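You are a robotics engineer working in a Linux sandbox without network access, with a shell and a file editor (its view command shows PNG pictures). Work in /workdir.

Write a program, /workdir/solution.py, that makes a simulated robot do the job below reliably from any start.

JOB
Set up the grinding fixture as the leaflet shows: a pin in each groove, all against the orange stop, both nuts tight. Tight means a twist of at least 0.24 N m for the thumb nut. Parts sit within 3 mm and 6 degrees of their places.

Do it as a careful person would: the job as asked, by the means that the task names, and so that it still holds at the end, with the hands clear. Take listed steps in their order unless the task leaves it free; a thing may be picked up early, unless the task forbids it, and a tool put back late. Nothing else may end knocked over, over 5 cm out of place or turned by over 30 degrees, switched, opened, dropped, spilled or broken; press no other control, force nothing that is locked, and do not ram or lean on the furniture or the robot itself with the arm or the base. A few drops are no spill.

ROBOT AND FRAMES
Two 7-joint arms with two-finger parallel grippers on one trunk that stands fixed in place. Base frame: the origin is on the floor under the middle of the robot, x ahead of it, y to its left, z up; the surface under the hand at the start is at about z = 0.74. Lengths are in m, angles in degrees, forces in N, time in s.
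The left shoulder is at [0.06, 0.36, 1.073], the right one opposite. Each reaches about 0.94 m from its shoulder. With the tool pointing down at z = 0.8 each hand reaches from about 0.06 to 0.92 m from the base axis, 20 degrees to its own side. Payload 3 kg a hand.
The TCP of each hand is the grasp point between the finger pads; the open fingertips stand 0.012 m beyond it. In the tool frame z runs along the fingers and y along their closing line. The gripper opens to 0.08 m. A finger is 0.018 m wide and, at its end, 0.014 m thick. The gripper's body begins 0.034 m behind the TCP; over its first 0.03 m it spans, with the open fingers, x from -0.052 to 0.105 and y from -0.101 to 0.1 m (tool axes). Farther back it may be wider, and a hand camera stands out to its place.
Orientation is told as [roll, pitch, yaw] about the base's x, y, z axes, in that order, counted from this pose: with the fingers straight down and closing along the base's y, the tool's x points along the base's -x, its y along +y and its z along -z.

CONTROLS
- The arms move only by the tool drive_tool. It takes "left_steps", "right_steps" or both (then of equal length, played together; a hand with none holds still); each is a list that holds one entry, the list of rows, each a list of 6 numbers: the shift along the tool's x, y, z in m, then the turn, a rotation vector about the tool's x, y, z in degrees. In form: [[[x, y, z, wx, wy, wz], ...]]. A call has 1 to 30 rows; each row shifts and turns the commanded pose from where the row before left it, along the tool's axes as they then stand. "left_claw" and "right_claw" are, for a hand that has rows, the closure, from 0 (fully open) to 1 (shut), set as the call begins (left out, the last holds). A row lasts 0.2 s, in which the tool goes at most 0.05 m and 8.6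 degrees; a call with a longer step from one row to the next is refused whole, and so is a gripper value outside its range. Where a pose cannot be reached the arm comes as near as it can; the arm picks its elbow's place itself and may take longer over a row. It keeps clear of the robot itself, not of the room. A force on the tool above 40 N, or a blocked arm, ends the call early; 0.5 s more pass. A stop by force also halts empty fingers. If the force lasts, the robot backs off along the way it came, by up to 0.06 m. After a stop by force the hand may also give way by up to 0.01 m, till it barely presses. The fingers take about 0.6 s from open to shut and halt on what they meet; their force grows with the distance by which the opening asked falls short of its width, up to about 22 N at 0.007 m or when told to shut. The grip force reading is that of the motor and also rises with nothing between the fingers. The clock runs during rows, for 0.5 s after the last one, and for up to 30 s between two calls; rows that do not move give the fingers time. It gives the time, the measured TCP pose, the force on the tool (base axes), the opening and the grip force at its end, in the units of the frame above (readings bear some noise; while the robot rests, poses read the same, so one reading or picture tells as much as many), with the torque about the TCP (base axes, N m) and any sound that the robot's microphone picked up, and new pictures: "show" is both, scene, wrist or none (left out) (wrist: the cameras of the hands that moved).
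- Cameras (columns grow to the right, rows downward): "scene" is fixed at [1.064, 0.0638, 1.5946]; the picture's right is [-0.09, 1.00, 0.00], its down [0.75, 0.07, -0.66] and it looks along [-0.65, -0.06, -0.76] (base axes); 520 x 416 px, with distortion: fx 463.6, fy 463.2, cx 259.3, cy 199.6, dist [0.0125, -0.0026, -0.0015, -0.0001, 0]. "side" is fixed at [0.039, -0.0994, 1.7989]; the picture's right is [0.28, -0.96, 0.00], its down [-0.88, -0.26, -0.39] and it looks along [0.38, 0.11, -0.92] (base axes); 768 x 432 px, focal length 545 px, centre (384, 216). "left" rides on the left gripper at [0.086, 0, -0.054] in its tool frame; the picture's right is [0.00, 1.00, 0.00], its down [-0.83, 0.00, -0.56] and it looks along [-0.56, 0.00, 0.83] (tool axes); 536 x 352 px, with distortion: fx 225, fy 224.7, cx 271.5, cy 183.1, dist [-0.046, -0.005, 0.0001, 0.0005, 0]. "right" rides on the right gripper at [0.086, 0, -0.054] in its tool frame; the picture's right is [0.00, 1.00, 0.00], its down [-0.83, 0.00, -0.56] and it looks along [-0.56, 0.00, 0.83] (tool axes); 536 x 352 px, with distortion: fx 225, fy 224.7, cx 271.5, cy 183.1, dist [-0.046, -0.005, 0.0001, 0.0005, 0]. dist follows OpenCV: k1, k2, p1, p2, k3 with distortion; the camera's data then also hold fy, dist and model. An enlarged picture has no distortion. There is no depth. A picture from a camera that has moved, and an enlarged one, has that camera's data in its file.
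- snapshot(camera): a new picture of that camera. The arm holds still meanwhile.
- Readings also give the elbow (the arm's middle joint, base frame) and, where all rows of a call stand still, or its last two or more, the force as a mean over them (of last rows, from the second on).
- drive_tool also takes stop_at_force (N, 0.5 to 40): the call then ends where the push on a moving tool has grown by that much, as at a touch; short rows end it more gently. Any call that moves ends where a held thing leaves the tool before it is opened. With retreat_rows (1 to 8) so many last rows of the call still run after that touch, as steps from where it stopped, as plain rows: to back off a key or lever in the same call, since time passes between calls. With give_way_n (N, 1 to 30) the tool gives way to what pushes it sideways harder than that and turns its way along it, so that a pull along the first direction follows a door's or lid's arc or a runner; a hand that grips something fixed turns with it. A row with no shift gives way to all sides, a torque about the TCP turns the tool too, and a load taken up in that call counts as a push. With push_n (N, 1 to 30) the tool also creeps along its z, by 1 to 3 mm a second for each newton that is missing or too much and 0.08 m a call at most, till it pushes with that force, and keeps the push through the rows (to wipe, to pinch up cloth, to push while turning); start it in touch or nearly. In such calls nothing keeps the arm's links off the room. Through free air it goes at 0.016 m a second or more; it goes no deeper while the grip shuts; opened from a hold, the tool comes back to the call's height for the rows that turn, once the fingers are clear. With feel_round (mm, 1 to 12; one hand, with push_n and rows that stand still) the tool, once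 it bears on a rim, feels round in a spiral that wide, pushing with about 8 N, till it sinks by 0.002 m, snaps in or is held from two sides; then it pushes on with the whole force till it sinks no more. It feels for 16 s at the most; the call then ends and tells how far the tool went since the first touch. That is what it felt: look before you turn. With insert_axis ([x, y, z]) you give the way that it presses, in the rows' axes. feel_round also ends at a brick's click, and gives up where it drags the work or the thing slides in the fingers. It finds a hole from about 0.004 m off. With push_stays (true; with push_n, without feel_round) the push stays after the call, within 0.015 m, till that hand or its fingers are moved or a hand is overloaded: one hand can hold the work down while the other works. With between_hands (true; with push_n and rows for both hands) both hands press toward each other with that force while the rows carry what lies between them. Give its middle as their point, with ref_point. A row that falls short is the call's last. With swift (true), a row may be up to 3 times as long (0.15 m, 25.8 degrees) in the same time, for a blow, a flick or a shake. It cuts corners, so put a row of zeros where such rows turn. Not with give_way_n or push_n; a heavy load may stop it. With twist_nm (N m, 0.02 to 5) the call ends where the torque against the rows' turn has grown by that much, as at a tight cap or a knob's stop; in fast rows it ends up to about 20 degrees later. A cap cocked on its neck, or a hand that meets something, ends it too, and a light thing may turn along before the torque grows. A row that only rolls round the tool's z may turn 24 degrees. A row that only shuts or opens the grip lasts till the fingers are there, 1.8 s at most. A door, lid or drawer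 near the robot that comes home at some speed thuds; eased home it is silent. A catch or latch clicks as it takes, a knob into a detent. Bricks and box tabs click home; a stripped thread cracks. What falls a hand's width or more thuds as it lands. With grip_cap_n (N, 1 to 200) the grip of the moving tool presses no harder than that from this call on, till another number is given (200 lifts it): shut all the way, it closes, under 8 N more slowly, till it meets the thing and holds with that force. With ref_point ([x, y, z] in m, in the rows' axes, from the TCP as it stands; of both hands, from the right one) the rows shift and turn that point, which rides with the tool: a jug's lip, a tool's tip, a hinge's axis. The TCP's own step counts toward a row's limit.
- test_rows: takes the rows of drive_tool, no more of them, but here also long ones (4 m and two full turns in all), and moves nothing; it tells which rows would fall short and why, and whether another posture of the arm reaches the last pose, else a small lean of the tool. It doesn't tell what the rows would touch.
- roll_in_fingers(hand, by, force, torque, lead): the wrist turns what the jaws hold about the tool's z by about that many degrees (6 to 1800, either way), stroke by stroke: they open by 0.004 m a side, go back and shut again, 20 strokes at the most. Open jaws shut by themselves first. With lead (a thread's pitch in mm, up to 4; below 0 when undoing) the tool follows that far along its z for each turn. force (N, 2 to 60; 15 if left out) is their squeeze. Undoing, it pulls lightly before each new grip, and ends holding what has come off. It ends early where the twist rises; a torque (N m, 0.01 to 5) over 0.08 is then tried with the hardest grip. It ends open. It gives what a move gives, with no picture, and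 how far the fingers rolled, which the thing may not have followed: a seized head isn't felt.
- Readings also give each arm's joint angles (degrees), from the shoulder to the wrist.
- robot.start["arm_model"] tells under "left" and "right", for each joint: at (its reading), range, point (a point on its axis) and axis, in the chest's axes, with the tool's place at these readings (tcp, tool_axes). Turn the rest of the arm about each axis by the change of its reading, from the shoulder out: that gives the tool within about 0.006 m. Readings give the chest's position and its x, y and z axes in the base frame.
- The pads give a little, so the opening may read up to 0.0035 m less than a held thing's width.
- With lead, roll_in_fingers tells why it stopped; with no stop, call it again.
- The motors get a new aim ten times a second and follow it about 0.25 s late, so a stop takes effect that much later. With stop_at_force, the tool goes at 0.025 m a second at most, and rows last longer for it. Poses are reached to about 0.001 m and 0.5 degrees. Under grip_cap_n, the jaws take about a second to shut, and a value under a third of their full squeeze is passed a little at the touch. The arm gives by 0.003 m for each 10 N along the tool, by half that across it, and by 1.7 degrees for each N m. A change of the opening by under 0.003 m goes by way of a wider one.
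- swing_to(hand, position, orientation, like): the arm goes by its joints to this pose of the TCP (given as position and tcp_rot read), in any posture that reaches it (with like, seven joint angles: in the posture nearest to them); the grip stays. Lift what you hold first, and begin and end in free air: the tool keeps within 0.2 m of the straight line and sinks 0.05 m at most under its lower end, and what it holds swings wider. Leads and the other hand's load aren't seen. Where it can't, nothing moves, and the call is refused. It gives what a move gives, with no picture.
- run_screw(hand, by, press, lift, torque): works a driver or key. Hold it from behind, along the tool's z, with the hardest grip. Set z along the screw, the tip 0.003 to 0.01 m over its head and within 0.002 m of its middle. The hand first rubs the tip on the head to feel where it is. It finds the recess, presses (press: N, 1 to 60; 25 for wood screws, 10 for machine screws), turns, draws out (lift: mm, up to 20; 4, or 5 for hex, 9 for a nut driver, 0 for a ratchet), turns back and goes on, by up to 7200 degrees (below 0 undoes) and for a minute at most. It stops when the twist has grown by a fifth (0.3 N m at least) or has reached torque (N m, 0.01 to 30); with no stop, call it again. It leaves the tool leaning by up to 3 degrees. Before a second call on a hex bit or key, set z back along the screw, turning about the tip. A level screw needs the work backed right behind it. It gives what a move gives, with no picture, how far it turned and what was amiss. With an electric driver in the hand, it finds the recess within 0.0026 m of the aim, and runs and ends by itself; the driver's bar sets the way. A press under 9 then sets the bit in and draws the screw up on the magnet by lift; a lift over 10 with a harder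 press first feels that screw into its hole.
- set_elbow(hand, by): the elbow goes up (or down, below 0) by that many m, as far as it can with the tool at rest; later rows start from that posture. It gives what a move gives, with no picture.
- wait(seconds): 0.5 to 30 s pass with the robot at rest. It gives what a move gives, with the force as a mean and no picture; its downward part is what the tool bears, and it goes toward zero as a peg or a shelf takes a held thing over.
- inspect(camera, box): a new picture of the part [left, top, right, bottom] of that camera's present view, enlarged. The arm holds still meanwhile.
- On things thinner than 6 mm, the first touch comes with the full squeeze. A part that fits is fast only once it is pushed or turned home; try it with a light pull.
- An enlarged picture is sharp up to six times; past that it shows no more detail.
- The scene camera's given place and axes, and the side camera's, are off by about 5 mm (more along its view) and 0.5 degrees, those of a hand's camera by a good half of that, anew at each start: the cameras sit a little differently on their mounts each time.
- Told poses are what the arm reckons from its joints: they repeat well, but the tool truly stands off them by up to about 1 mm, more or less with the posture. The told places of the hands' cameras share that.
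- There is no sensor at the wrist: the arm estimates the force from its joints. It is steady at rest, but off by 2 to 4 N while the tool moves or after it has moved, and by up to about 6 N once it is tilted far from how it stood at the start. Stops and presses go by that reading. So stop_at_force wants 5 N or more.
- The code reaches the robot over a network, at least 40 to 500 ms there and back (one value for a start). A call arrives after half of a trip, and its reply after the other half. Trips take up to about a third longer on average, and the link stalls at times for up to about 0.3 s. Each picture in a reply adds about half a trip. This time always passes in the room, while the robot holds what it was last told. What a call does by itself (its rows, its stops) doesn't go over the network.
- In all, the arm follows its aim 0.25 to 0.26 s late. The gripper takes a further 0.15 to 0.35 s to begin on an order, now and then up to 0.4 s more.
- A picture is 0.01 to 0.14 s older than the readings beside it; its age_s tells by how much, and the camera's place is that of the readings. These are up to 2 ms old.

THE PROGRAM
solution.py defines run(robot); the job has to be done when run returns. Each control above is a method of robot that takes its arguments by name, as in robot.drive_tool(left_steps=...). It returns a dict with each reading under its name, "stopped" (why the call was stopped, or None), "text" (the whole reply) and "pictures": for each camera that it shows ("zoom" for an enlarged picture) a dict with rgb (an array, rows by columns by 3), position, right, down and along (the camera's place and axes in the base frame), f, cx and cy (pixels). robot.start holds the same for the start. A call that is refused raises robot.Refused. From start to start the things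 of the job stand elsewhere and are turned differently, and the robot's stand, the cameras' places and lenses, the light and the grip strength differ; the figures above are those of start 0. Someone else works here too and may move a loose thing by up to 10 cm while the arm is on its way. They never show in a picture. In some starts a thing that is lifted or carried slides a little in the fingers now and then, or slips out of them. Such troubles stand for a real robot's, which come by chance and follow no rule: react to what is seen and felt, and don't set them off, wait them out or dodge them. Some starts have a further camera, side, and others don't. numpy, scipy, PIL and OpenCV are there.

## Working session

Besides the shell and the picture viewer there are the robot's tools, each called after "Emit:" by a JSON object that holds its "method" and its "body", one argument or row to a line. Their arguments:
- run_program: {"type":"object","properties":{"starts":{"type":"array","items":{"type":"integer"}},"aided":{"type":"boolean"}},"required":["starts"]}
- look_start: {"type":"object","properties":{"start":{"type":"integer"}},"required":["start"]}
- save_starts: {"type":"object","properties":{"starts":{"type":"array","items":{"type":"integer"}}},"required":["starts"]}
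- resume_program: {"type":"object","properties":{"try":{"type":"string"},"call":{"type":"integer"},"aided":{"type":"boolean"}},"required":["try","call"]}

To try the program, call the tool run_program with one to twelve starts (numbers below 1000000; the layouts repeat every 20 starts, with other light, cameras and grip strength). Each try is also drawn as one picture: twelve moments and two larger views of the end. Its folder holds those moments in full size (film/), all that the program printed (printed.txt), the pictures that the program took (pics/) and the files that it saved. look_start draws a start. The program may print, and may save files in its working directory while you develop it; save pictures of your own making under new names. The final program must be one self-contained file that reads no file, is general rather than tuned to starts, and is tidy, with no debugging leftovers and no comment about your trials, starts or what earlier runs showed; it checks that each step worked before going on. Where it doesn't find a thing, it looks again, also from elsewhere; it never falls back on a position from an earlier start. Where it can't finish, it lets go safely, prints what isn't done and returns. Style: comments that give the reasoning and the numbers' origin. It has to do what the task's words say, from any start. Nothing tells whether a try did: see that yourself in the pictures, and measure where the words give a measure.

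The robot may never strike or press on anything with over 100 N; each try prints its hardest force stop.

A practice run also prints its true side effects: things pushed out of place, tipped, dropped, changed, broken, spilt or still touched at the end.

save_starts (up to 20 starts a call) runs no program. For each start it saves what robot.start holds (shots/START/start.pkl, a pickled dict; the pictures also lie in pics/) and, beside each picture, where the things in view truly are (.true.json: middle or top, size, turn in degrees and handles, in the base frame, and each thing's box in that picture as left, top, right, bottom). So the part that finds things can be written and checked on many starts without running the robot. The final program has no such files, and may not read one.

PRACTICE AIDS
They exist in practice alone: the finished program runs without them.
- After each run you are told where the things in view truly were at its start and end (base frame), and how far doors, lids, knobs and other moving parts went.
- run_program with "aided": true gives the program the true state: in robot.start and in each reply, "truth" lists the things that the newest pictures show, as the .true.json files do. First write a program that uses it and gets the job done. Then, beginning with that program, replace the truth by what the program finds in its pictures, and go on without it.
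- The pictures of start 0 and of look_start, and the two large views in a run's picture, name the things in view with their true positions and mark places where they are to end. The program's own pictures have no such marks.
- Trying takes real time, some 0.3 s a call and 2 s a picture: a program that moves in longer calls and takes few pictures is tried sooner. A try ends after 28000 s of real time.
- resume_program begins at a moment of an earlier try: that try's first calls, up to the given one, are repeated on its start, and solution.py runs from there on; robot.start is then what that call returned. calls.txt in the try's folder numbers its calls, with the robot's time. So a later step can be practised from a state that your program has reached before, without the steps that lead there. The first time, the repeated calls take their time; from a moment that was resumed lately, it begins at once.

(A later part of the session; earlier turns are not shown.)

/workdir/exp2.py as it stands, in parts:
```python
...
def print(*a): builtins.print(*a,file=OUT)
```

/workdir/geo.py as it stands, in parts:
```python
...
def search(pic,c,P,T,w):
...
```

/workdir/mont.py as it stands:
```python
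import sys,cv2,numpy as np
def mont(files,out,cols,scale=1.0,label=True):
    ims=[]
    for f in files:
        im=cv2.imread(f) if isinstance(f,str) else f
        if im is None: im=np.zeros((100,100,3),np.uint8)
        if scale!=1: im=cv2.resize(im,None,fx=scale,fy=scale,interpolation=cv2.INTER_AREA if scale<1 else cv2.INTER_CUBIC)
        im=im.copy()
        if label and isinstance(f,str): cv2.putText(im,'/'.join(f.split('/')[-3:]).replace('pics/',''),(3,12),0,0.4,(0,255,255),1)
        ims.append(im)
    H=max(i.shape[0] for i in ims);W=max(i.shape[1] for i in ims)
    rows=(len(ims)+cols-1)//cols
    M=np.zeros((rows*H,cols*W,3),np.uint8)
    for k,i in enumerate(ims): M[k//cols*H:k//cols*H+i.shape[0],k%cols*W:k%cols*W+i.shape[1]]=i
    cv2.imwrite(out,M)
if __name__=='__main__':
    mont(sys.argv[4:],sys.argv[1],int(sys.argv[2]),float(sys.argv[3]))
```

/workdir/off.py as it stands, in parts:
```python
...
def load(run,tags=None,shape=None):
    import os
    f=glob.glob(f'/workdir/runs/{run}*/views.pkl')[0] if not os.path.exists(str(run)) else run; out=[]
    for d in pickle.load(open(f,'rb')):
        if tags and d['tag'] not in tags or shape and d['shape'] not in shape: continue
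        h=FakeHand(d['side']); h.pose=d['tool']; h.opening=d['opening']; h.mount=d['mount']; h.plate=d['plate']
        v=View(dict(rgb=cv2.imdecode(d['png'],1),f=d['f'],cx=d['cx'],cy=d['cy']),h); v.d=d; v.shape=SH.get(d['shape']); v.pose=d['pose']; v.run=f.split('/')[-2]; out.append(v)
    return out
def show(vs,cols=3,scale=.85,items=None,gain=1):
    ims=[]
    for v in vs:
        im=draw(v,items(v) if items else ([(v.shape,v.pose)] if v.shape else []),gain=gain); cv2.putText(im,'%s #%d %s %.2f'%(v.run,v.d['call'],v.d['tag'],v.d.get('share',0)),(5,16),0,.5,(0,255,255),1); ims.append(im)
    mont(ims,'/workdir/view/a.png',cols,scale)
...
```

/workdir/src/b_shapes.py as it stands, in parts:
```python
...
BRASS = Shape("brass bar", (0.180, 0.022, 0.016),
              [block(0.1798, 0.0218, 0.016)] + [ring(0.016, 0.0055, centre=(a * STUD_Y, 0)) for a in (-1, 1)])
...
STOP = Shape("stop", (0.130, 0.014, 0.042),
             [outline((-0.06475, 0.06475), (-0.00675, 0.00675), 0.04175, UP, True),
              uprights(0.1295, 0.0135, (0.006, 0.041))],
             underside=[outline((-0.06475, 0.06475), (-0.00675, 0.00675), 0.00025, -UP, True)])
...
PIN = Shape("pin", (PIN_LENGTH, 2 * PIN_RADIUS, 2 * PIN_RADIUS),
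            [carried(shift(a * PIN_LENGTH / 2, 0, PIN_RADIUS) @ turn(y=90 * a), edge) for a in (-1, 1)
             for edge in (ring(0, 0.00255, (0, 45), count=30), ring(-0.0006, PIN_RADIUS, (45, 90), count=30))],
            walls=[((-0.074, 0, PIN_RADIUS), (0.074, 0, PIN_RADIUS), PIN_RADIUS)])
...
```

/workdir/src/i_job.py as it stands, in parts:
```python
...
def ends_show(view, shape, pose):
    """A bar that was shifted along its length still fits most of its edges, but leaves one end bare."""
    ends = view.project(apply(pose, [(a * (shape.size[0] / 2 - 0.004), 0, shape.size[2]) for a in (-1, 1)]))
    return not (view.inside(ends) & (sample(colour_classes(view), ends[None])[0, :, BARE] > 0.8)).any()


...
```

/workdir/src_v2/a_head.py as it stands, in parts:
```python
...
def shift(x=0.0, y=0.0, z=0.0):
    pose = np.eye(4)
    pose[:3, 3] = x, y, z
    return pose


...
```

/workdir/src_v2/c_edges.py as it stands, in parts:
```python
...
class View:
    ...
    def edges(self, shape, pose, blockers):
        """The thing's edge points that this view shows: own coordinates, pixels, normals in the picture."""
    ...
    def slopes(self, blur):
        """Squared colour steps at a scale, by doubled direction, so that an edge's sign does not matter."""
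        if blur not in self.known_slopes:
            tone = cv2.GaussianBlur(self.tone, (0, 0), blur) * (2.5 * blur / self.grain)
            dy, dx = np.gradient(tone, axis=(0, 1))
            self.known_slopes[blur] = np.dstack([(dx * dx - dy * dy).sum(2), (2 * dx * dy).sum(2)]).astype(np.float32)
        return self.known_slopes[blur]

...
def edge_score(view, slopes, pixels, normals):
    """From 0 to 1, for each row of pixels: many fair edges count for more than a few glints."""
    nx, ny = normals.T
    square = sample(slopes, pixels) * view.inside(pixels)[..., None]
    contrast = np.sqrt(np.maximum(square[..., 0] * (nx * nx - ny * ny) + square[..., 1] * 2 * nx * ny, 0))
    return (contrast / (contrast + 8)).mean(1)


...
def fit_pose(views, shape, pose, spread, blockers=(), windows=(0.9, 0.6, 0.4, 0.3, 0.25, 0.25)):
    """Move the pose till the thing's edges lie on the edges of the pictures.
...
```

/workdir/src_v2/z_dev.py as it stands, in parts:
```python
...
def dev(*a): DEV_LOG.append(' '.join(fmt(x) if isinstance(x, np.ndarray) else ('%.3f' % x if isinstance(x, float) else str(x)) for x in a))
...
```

```bash
cd /workdir && for s in 6 11 13 14; do echo == $s; grep -E "CHECK (pin|stop)|GAP|^STOP " runs/022_start$s/dev.txt | cut -c1-100 | head -14; done
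```

```text
== 6
CHECK stop 0.829 [-0.71  0.1   0.18][-0.07  1.44  0.04]
CHECK pin 0.468 [ 0.1  -0.06  0.04][0.   0.06 0.24]
CHECK pin 0.443 [-0.1   0.04 -0.04][-0.   -0.04  0.21]
CHECK pin 0.662 [ 0.01  0.02 -0.05][-0.   -0.1   0.54]
CHECK pin 0.615 [0.25 0.46 0.08][-0.03  0.15  0.59]
CHECK pin 0.519 [0.23 0.32 0.12][-0.02  0.22  0.3 ]
CHECK pin 0.595 [0.26 0.11 0.09][-0.01  0.06  0.35]
STOP 0.905 [ 0.34 -0.86 -0.7 ][   1.37    0.29 -179.49]
GAP 0.656 1.197 [ 0.25 -0.17  0.08][0. 0. 0.]
GAP 0.606 1.124 [ 0.13 -0.11  0.11][0. 0. 0.]
GAP 0.668 1.251 [-0.19 -0.25 -0.13][0. 0. 0.]
GAP 0.650 0.289 [ 0.58 -0.21  0.02][ 0. -0.  0.]
GAP 0.634 0.542 [ 0.13 -0.19  0.12][ 0. -0.  0.]
GAP 0.657 0.116 [ 0.36 -0.25  0.24][0. 0. 0.]
== 11
CHECK stop 0.887 [-0.44  0.84  1.08][1.07 0.48 0.2 ]
CHECK pin 0.506 [ 0.02 -0.59 -0.12][ 0.03 -0.09 -1.05]
CHECK pin 0.407 [-0.12 -0.41 -0.13][ 0.02 -0.12 -0.41]
CHECK pin 0.443 [-0.1  -0.69 -0.16][ 0.04 -0.18 -1.  ]
CHECK pin 0.380 [-0.01 -0.44 -0.09][ 0.02 -0.09 -0.65]
CHECK pin 0.395 [-0.13 -0.76 -0.13][ 0.04 -0.1  -0.72]
CHECK pin 0.658 [0.16 0.38 0.03][-0.02 -0.02 -0.1 ]
STOP 0.755 [-0.77  1.47 -0.16][2.28 0.48 0.03]
GAP 0.704 0.245 [-0.44  0.45 -0.1 ][-0.  0.  0.]
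GAP 0.515 1.376 [-1.59  0.3  -0.46][-0. -0.  0.]
GAP 0.675 0.595 [-0.81  0.36 -0.24][-0.  0.  0.]
GAP 0.695 0.719 [-0.93  0.38 -0.03][-0. -0.  0.]
GAP 0.661 0.014 [-0.23  0.28  0.14][-0. -0. -0.]
GAP 0.804 0.277 [-0.49  0.45  0.29][-0.  0. -0.]
== 13
CHECK stop 0.957 [-0.95 -0.97  1.41][-1.7   1.26  0.01]
CHECK stop 0.835 [ 0.22  0.27 -0.54][ 0.51 -0.42 -0.05]
CHECK pin 0.812 [ 0.03  0.69 -0.03][-0.04 -0.01  1.13]
CHECK pin 0.541 [ 0.06  0.46 -0.02][-0.03  0.04  0.8 ]
CHECK pin 0.812 [-0.23  0.03  0.09][-0.    0.12  0.58]
CHECK pin 0.479 [ 0.04  0.52 -0.09][-0.03 -0.08  0.87]
CHECK pin 0.514 [-0.   -0.07  0.  ][0.   0.07 0.11]
CHECK pin 0.581 [ 0.1   0.46 -0.01][-0.03  0.05  0.54]
STOP 0.936 [ 0.31  0.01 -0.37][  0.16  -0.76 179.97]
GAP 0.566 0.322 [-0.07 -0.13  0.12][ 0. -0.  0.]
GAP 0.598 0.352 [-0.09 -0.12  0.17][ 0. -0.  0.]
GAP 0.619 0.652 [-0.38 -0.06  0.04][ 0. -0.  0.]
GAP 0.610 1.088 [-0.81  0.07  0.05][-0. -0.  0.]
GAP 0.584 0.642 [-0.35  0.03 -0.13][-0. -0.  0.]
== 14
CHECK stop 0.845 [-0.3   0.55  1.53][ 0.37  0.55 -0.03]
CHECK pin 0.693 [0.01 0.38 0.03][-0.02  0.04  0.16]
CHECK pin 0.875 [-0.05  0.25  0.02][-0.01  0.03 -0.11]
CHECK pin 0.812 [-0.04  0.12 -0.03][-0.01  0.01 -0.12]
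CHECK pin 0.812 [-0.07  0.32 -0.02][-0.02  0.   -0.15]
CHECK pin 0.734 [-0.01  0.23 -0.01][-0.01  0.   -0.22]
CHECK pin 0.707 [ 0.29 -0.2   0.16][ 0.01  0.16 -0.34]
STOP 0.814 [ 0.24 -0.15 -0.47][ 0.15  0.27 -0.29]
GAP 0.614 0.460 [-0.5   0.02  0.06][-0. -0. -0.]
GAP 0.542 0.595 [-0.52  0.03 -0.03][-0. -0. -0.]
GAP 0.611 0.594 [-0.41 -0.04 -0.18][ 0.  0. -0.]
GAP 0.665 0.706 [-0.41  0.08 -0.03][-0. -0. -0.]
GAP 0.620 1.062 [-0.66  0.1   0.07][-0.  0.  0.]
GAP 0.788 0.519 [-0.    0.15  0.12][-0.  0. -0.]
```

```bash
cd /workdir && grep -nE "SEEK|TROUBLE|CHECK" runs/022_start8/dev.txt | sed -n '22,48p' | cut -c1-200; echo; grep -nE "SEEK|TROUBLE" runs/022_start11/dev.txt | cut -c1-200 | head -20
```

```text
495:CHECK pin 0.446 [-0.01 -0.11 -0.07][ 0.01 -0.04 -0.22]
506:CHECK pin 0.468 [0.11 0.15 0.01][-0.01  0.02 -0.01]
524:TROUBLE the brass bar is not where it was
550:SEEK brass bar [ 614. -317.  760.] 0.115 (0.78, 0, '[ 615. -317.  740.]') (0.69, 0, '[ 615. -317.  739.]') (0.57, 0, '[ 615. -306.  740.]')
556:SEEK brass bar [ 614.59 -316.75  747.62] 0.040 (0.79, 0, '[ 615. -317.  740.]') (0.55, 0, '[ 614. -327.  740.]') (0.55, 0, '[ 615. -307.  740.]')
579:CHECK pin 0.532 [ 0.06 -0.04 -0.04][ 0.   -0.04 -0.08]
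590:CHECK pin 0.871 [-0.07 -0.45  0.03][ 0.03  0.03 -0.62]
598:CHECK pin 0.855 [-0.04 -0.2   0.02][ 0.01  0.01 -0.69]
607:CHECK pin 0.479 [-0.06  0.02 -0.08][-0.   -0.04 -0.12]
615:CHECK pin 0.639 [ 0.01 -0.11 -0.02][ 0.01  0.04 -0.02]
639:CHECK pin 0.571 [0.18 0.04 0.03][-0.    0.06 -0.04]
650:CHECK pin 0.769 [ 0.29 -0.12 -0.17][ 0.01 -0.2  -0.31]
658:CHECK pin 0.962 [ 0.2  -0.51 -0.14][ 0.03 -0.13 -0.78]
667:CHECK pin 0.507 [-0.04  0.09 -0.08][-0.01 -0.09 -0.08]
677:CHECK pin 0.442 [ 0.  -0.2 -0. ][ 0.01  0.04 -0.21]
687:CHECK pin 0.575 [ 0.02 -0.08 -0.02][0.   0.02 0.05]
731:CHECK brass bar 0.853 [ 0.36 -0.53 -0.7 ][ 0.28 -0.36 -0.03]
740:TROUBLE the collar slipped out of the fingers
765:SEEK collar [ 528.51 -248.97  760.  ] 0.115 (0.75, 0, '[ 527. -271.  741.]') (0.46, 0, '[ 527. -276.  740.]') (0.46, 1, '[ 529. -270.  739.]')
770:SEEK collar [ 527.43 -270.74  748.74] 0.020 (0.75, 0, '[ 527. -270.  741.]') (0.4, 1, '[ 527. -268.  737.]') (0.39, 1, '[ 530. -274.  738.]')
792:CHECK pin 0.351 [ 0.12 -0.15  0.05][ 0.01  0.08 -0.17]
802:CHECK pin 0.636 [ 0.52  0.21 -0.28][-0.01 -0.32  0.48]
810:CHECK pin 0.659 [ 0.42  0.21 -0.21][-0.01 -0.25  0.11]
819:CHECK pin 0.519 [0.1  0.15 0.  ][-0.01  0.05  0.15]
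841:CHECK pin 0.299 [-0.03 -0.2  -0.07][ 0.01 -0.07 -0.1 ]
842:TROUBLE the pin is not in its place
866:SEEK pin [ 630.97 -129.79  760.  ] 0.115 (0.43, 0, '[ 633. -130.  773.]') (0.37, 0, '[612. -62. 797.]') (0.34, 0, '[612. -54. 785.]')

336:TROUBLE the pin did not go in as it was held
430:TROUBLE the pin is not in its place
455:SEEK pin [731.48 -86.35 760.  ] 0.115 (0.53, 0, '[732. -86. 773.]') (0.53, 0, '[732. -86. 773.]') (0.5, 0, '[731. -87. 779.]')
461:SEEK pin [732.33 -86.09 776.6 ] 0.040 (0.52, 0, '[732. -86. 774.]') (0.5, 0, '[731. -86. 774.]') (0.47, 0, '[731. -86. 777.]')
521:TROUBLE the pin is not in its place
547:SEEK pin [731.54 -64.35 760.  ] 0.115 (0.53, 0, '[732. -64. 775.]') (0.53, 0, '[732. -64. 774.]') (0.5, 0, '[732. -63. 774.]')
553:SEEK pin [731.78 -63.88 778.01] 0.040 (0.54, 0, '[731. -64. 774.]') (0.48, 0, '[731. -64. 777.]') (0.48, 0, '[734. -62. 778.]')
656:TROUBLE the brass bar is not where it was
680:SEEK brass bar [ 700.73 -359.47  760.  ] 0.115 (0.78, 0, '[ 636. -432.  737.]') (0.62, 0, '[ 634. -433.  739.]') (0.57, 0, '[ 633. -433.  739.]')
685:SEEK brass bar [ 635.72 -431.82  745.18] 0.040 (0.79, 0, '[ 635. -432.  741.]') (0.57, 0, '[ 640. -440.  741.]') (0.56, 0, '[ 630. -424.  741.]')
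764:TROUBLE the pin is not in its place
789:SEEK pin [ 731.42 -108.35  760.  ] 0.115 (0.53, 0, '[ 732. -108.  773.]') (0.5, 0, '[ 731. -109.  777.]') (0.49, 0, '[ 730. -109.  776.]')
795:SEEK pin [ 732.22 -107.81  776.56] 0.040 (0.55, 0, '[ 732. -108.  774.]') (0.54, 0, '[ 732. -108.  774.]') (0.45, 0, '[ 731. -107.  777.]')
837:TROUBLE the pin is not in its place
863:SEEK pin [ 731.42 -108.35  760.  ] 0.115 (0.53, 0, '[ 731. -108.  776.]') (0.52, 0, '[ 731. -107.  778.]') (0.53, 0, '[ 732. -108.  773.]')
868:SEEK pin [ 730.97 -108.47  779.6 ] 0.040 (0.55, 0, '[ 731. -108.  774.]') (0.51, 0, '[ 732. -109.  775.]') (0.46, 0, '[ 730. -107.  777.]')
```

```bash
cd /workdir && cat > t19.py <<'E'
from off import *
import sys
for run in ['022_start8','022_start11','022_start6','022_start13','022_start14']:
    V=load(run,['check'],['pin']); out=[]
    for v in V[:8]:
        g=v.d['prior']
        r=[]
        for p in (g, g@shift(y=0.011), g@shift(y=-0.011)):
            pose,share=fit_pose([v],PIN,p,(0.002,0.0004,0.0004,0,0,0))
            own,pix,nor=v.edges(PIN,pose,())
            r.append((round(share,2),round(float(edge_score(v,v.slopes(1),pix[None],nor)[0]),2)))
        out.append(r)
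    print(run,*out[:6],sep='\n  ')
V=load('022_start11',['check'],['pin'])
show([V[1],V[3]]+load('022_start8',['check'],['pin'])[:2],cols=2,scale=1,items=lambda v:[(PIN,v.d['prior'])])
E
python3 t19.py
```

```text
022_start8
  [(0.48, 0.5), (0.21, 0.13), (0.26, 0.18)]
  [(0.58, 0.55), (0.33, 0.28), (0.28, 0.24)]
  [(0.63, 0.59), (0.31, 0.28), (0.33, 0.27)]
  [(0.58, 0.52), (0.19, 0.16), (0.19, 0.14)]
  [(0.48, 0.49), (0.17, 0.12), (0.15, 0.11)]
  [(0.55, 0.51), (0.16, 0.17), (0.18, 0.17)]
022_start11
  [(0.42, 0.39), (0.26, 0.18), (0.39, 0.24)]
  [(0.41, 0.46), (0.3, 0.17), (0.29, 0.17)]
  [(0.22, 0.41), (0.21, 0.15), (0.31, 0.19)]
  [(0.3, 0.32), (0.22, 0.15), (0.18, 0.16)]
  [(0.28, 0.45), (0.19, 0.15), (0.23, 0.19)]
  [(0.66, 0.58), (0.21, 0.16), (0.11, 0.17)]
022_start6
  [(0.4, 0.61), (0.25, 0.2), (0.32, 0.19)]
  [(0.44, 0.48), (0.22, 0.2), (0.27, 0.18)]
  [(0.48, 0.65), (0.26, 0.19), (0.26, 0.17)]
  [(0.44, 0.6), (0.14, 0.18), (0.23, 0.17)]
  [(0.51, 0.6), (0.19, 0.17), (0.22, 0.17)]
  [(0.59, 0.64), (0.31, 0.24), (0.24, 0.18)]
022_start13
  [(0.37, 0.53), (0.27, 0.18), (0.3, 0.17)]
  [(0.46, 0.46), (0.27, 0.17), (0.28, 0.16)]
  [(0.73, 0.59), (0.35, 0.28), (0.28, 0.27)]
  [(0.41, 0.48), (0.23, 0.14), (0.26, 0.15)]
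  [(0.53, 0.44), (0.24, 0.13), (0.24, 0.15)]
  [(0.45, 0.51), (0.36, 0.2), (0.24, 0.16)]
022_start14
  [(0.67, 0.59), (0.15, 0.11), (0.2, 0.13)]
  [(0.84, 0.55), (0.29, 0.24), (0.29, 0.21)]
  [(0.78, 0.55), (0.27, 0.24), (0.27, 0.21)]
  [(0.83, 0.51), (0.32, 0.24), (0.29, 0.2)]
  [(0.7, 0.48), (0.24, 0.22), (0.29, 0.21)]
  [(0.65, 0.51), (0.09, 0.08), (0.12, 0.08)]
```

View /workdir/view/a.png

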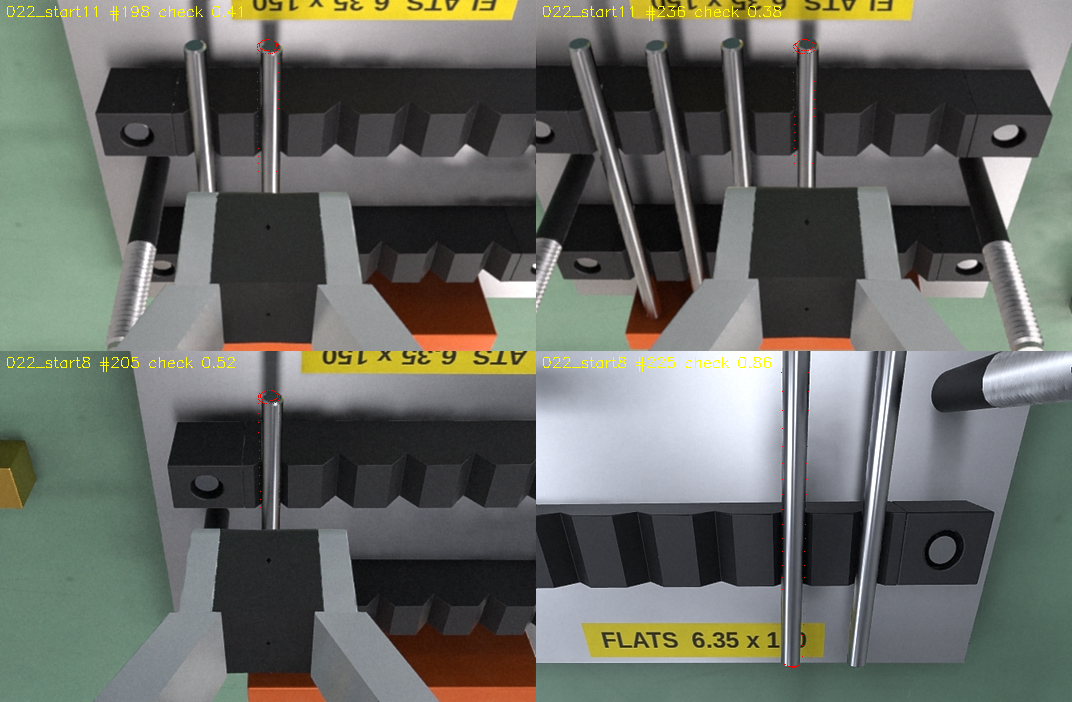

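```bash
cd /workdir && grep -nE "SEEK|TROUBLE" runs/022_start8/dev.txt | sed -n '10,20p' | cut -c1-200; cat > t20.py <<'E'
from off import *
V=load('022_start8',['pick'],['brass bar'])
for v in V: print(v.d['call'],v.d['share'],ends_show(v,BRASS,v.pose))
W=load('022_start4',['pick'],['brass bar'])
for v in W: print(v.d['call'],v.d['share'],ends_show(v,BRASS,v.pose))
show(V[:2]+W[-2:],cols=2,scale=.9)
E
python3 t20.py; grep -nE "TROUBLE|PLAN|PUT|TIPPED|LOOK" runs/022_start4/dev.txt | cut -c1-140 | head -40
```

```text
770:SEEK collar [ 527.43 -270.74  748.74] 0.020 (0.75, 0, '[ 527. -270.  741.]') (0.4, 1, '[ 527. -268.  737.]') (0.39, 1, '[ 530. -274.  738.]')
842:TROUBLE the pin is not in its place
866:SEEK pin [ 630.97 -129.79  760.  ] 0.115 (0.43, 0, '[ 633. -130.  773.]') (0.37, 0, '[612. -62. 797.]') (0.34, 0, '[612. -54. 785.]')
871:SEEK pin [ 632.89 -129.78  776.3 ] 0.040 (0.41, 0, '[ 631. -131.  777.]') (0.34, 0, '[ 640. -130.  789.]') (0.33, 0, '[ 640. -131.  790.]')
872:TROUBLE no hand can get at the pin
896:SEEK pin [ 630.54 -130.53  760.  ] 0.115 (0.45, 0, '[ 633. -130.  773.]') (0.35, 0, '[612. -62. 798.]') (0.34, 0, '[647. -62. 798.]')
901:SEEK pin [ 632.51 -129.88  776.4 ] 0.040 (0.4, 0, '[ 631. -130.  776.]') (0.35, 0, '[ 639. -131.  789.]') (0.35, 0, '[ 639. -130.  789.]')
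902:TROUBLE no hand can get at the pin
928:SEEK pin [ 630.79 -130.32  760.  ] 0.115 (0.45, 0, '[ 633. -130.  773.]') (0.36, 0, '[612. -62. 798.]') (0.34, 0, '[645. -62. 796.]')
934:SEEK pin [ 632.57 -129.67  775.94] 0.040 (0.41, 0, '[ 630. -131.  777.]') (0.38, 0, '[ 633. -130.  786.]') (0.35, 0, '[ 639. -130.  789.]')
935:TROUBLE no hand can get at the pin
421 0.9962962962962963 False
570 0.9888888888888889 True
572 0.9259259259259259 True
52 0.9801587301587301 False
66:PLAN brass bar right 0.091 [ 0.    0.   21.38] lean -10.000 at [ 596.01 -234.    740.  ]
72:LOOK1 brass bar 0.980 [-0.75 -1.67  0.05][ 0.   -0.    0.06]
73:TROUBLE the brass bar is not where it was
75:PLAN vee bar right 0.106 [ 0.    0.   18.88] lean -10.000 at [ 648.9  -235.11  740.  ]
77:LOOK1 vee bar 0.972 [-1.08 -1.42 -0.06][-0.    0.   -0.43]
79:LOOK2 vee bar 0.867 [-0.06 -0.06  0.28][-0.    0.    0.01]
82:PUT vee bar 0.259 1 [ 655. -125.  740.] 180.000
88:TROUBLE no hand can get at the vee bar
```

View /workdir/view/a.png

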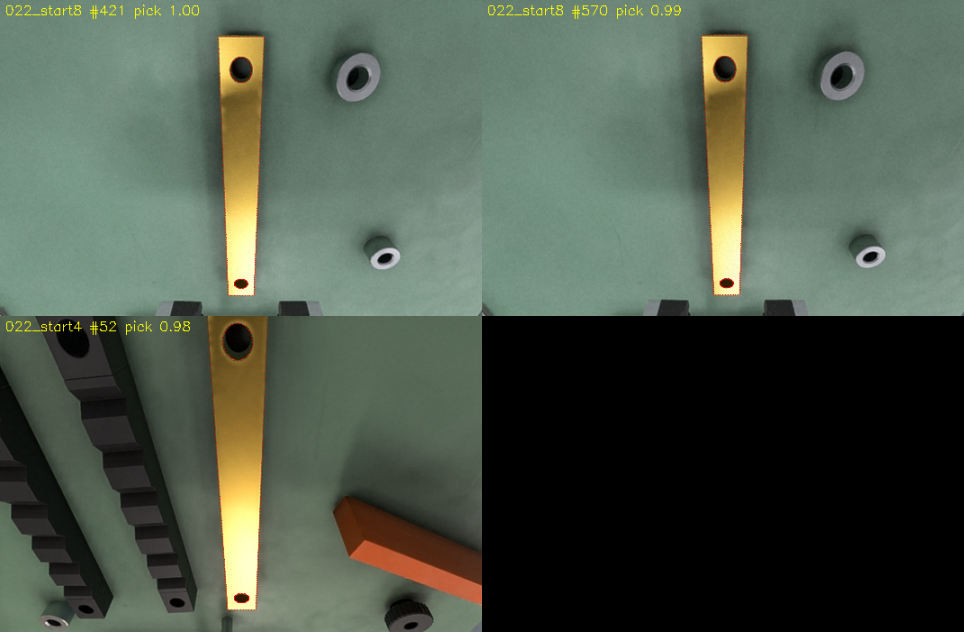

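```bash
cd /workdir && grep -nE "TROUBLE|PLAN|PUT|TIPPED" runs/022_start2/dev.txt | cut -c1-140 | head -12; n=$(grep -n TROUBLE runs/022_start2/dev.txt | head -1 | cut -d: -f1); ./lg 022_start2 $((n-22)) $n 190; ls runs/022_start2
```

```text
62:PLAN vee bar right 1.526 [ 0.    0.   18.88] lean -10.000 at [ 811.52 -222.28  740.  ]
71:PUT vee bar 0.446 1 [ 780. -250.  740.] 180.000
73:TROUBLE the vee bar slipped out of the fingers
76:PLAN stop right 0.275 [ 0.    0.   23.88] lean -10.000 at [ 668.77 -341.91  740.  ]
83:PUT stop 0.783 1 [ 655. -275.  740.] 180.000
89:PLAN stop right 0.518 [-4.67  0.   65.56] lean -70.000 at [ 655.39 -275.95  740.  ]
98:PUT stop 0.098 1 [ 630. -250.  740.] -90.000
105:TIPPED stop 1
116:PLAN stop right 0.095 [ 0.    0.   16.88] lean -10.000 at [ 630.39 -251.77  740.  ]
123:PUT stop 0.404 4 [ 630. -125.  740.] 180.000
129:PLAN stop right 1.234 [-14.     0.    65.56] lean -70.000 at [ 629.9  -125.05  740.  ]
138:PUT stop 0.084 1 [ 630. -175.  740.] -90.000
EDGES collar 0.509 [0.2805420920968069, 0.2961660618318248] [942. 500.] 0.000
EDGES collar 0.501 [0.21176788923763568, 0.26860817447331176] [952. 373.] 0.000
EDGES collar 0.350 [0.1736231165441059, 0.14491404081904866] [975. 506.] 0.000
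EDGES dowel 0.992 [0.4965111089421665, 0.6756391018495402] [540. -24.5] 0.000
EDGES dowel 0.964 [0.5383739947893852, 0.41106920584133644] [682.5 360.5] 0.000
EDGES dowel 0.924 [0.43051283107828864, 0.4923255348307956] [792.5 343.5] 0.000
EDGES dowel 0.915 [0.5068579868566297, 0.5674615994753544] [721.5 446. ] 0.000
EDGES dowel 0.735 [0.24013221062143042, 0.2797847385577143] [873. 318.5] 0.000
EDGES dowel 0.710 [0.24223095137283987, 0.22077798508894977] [845. -85.] 0.000
EDGES dowel 0.699 [0.23108794121568318, 0.131167349023042] [918.5 489. ] 0.000
CLUTTER [ 0.43 -0.58] [1.02 0.63] [([98, 45], [16, 7, 12]), ([100, -44], [1, 1, 12])]
PLAN vee bar right 1.526 [ 0. 0. 18.88] lean -10.000 at [ 811.52 -222.28 740. ]
 #46 t118 l [660.2 65.9 929.4] [-0.1, 0.0, -170.3] F [0.0, -1.4, -0.6] w 0.080 ELBOW 
 #47 t125 l [ 359. 409.8 1079. ] [0.0, 0.1, 0.1] F [1.1, -1.6, 0.9] w 0.080 
 #48 t130 r [ 812.1 -222.1 856.7] [0.3, -10.1, -72.8] F [0.6, -0.5, 0.9] w 0.027 {'right_claw': 0.6625000000000001} 
LOOK1 vee bar 0.905 [ 0.3 1.45 -0.06][-0. 0. 0.47]
 #50 t132 r [ 812.5 -221.6 786.6] [-0.1, -9.7, -72.2] F [1.4, 0.8, 0.3] w 0.027 
LOOK2 vee bar 0.837 [ 0.06 -0.07 0.02][-0. -0. 0.05]
 #52 t135 r [ 812.8 -223. 758.9] [-0.1, -10.1, -72.2] F [-0.1, 0.8, 0.2] w 0.027 {saf: 10} 
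 #53 t137 r [ 812.8 -223. 759.1] [-0.6, -10.2, -72.1] F [-0.9, 0.7, 0.4] w 0.020 {'right_claw': 1.0} 
PUT vee bar 0.446 1 [ 780. -250. 740.] 180.000
 #54 t140 r [ 801.5 -224. 802.5] [-0.1, -5.7, -57.4] F [-0.3, -0.8, 0.9] w 0.000 {saf: 15} STOP 7: the held thing left the tool; the commanded pose is now the measured one 
TROUBLE the vee bar slipped out of the fingers
calls.txt
dev.txt
film
film.png
pics
printed.txt
solution.py
views.pkl
```

```bash
cd /workdir && cat > t21.py <<'E'
from off import *
V=load('022_start8',['pins'])
print([v.d['call'] for v in V])
show(V[9:12]+load('022_start11',['pins'])[:3],cols=3,scale=.8,items=lambda v:[(STOP,v.pose)])
E
python3 t21.py
```

```text
[345, 345, 345, 380, 380, 380, 418, 418, 418, 455, 455, 455, 506, 506, 506, 568, 568, 568, 628, 628, 628, 670, 670, 670]
```

View /workdir/view/a.png

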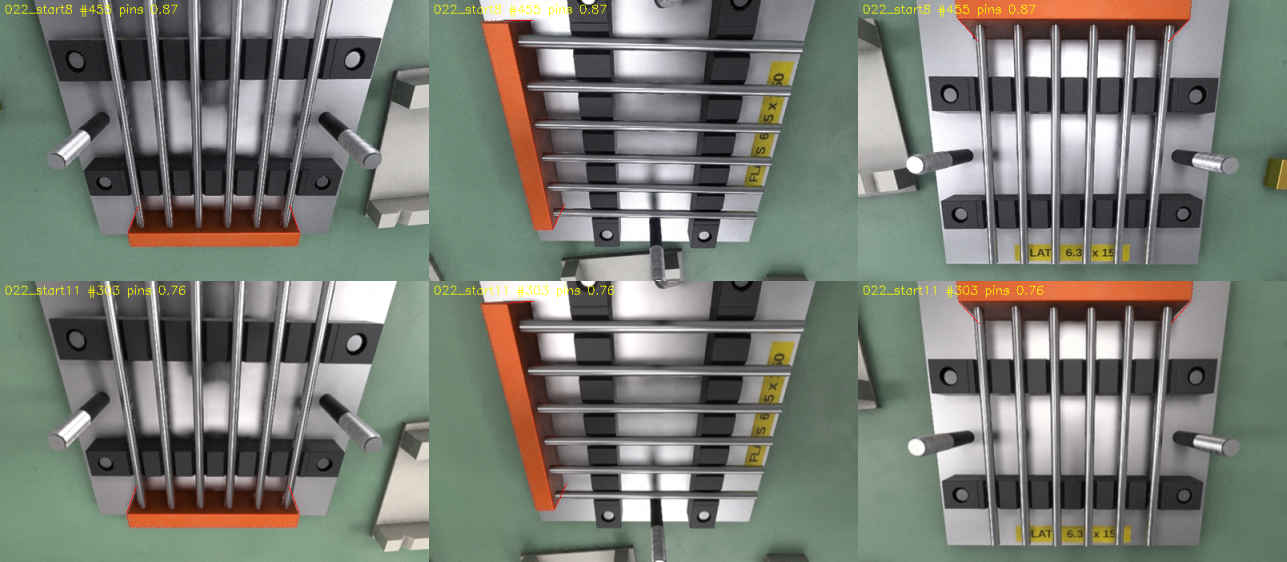

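```bash
cd /workdir && python3 - <<'E'
import glob,re
for f in sorted(glob.glob('runs/*/dev.txt')):
    L=open(f).read().split('\n')
    for i,l in enumerate(L):
        if 'left the tool' in l and l.startswith('   #'):
            p=re.search(r'\[(.*?)\]',l)[1].split()
            g=[x for x in L[:i] if "claw': 1.0" in x][-1]; q=re.search(r'\[(.*?)\]',g)[1].split()
            nm=[x for x in L[:i] if x.startswith('PLAN')]
            print(f.split('/')[1],nm[-1][5:14] if nm else '',[round(float(a)-float(b)) for a,b in zip(p,q)],'dt',int(re.search(r't(\d+)',l)[1])-int(re.search(r't(\d+)',g)[1]))
E
```

```text
Traceback (most recent call last):
  File "<stdin>", line 9, in <module>
ValueError: could not convert string to float: '0.6132,'
```

```bash
cd /workdir && python3 - <<'E'
import glob,re
for f in sorted(glob.glob('runs/0[12]*/dev.txt')):
    L=open(f).read().split('\n')
    for i,l in enumerate(L):
        if 'left the tool' in l and l.startswith('   #'):
          try:
            p=re.search(r'\[(.*?)\]',l)[1].split()
            g=[x for x in L[:i] if "claw': 1.0" in x][-1]; q=re.search(r'\[(.*?)\]',g)[1].split()
            nm=[x for x in L[:i] if x.startswith('PLAN')]
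            print(f.split('/')[1],nm[-1][5:14] if nm else '',[round(float(a)-float(b)) for a,b in zip(p,q)],'dt',int(re.search(r't(\d+)',l)[1])-int(re.search(r't(\d+)',g)[1]))
          except Exception: pass
E
```

```text
010_start2 brass bar [29, 58, 103] dt 3
010_start5 dowel rig [135, -78, 103] dt 4
014_start0 dowel lef [-256, -122, 27] dt 7
020_start8 vee bar r [42, 142, 48] dt 4
022_start2 vee bar r [-11, -1, 43] dt 3
022_start8 collar ri [24, 16, 22] dt 5
```

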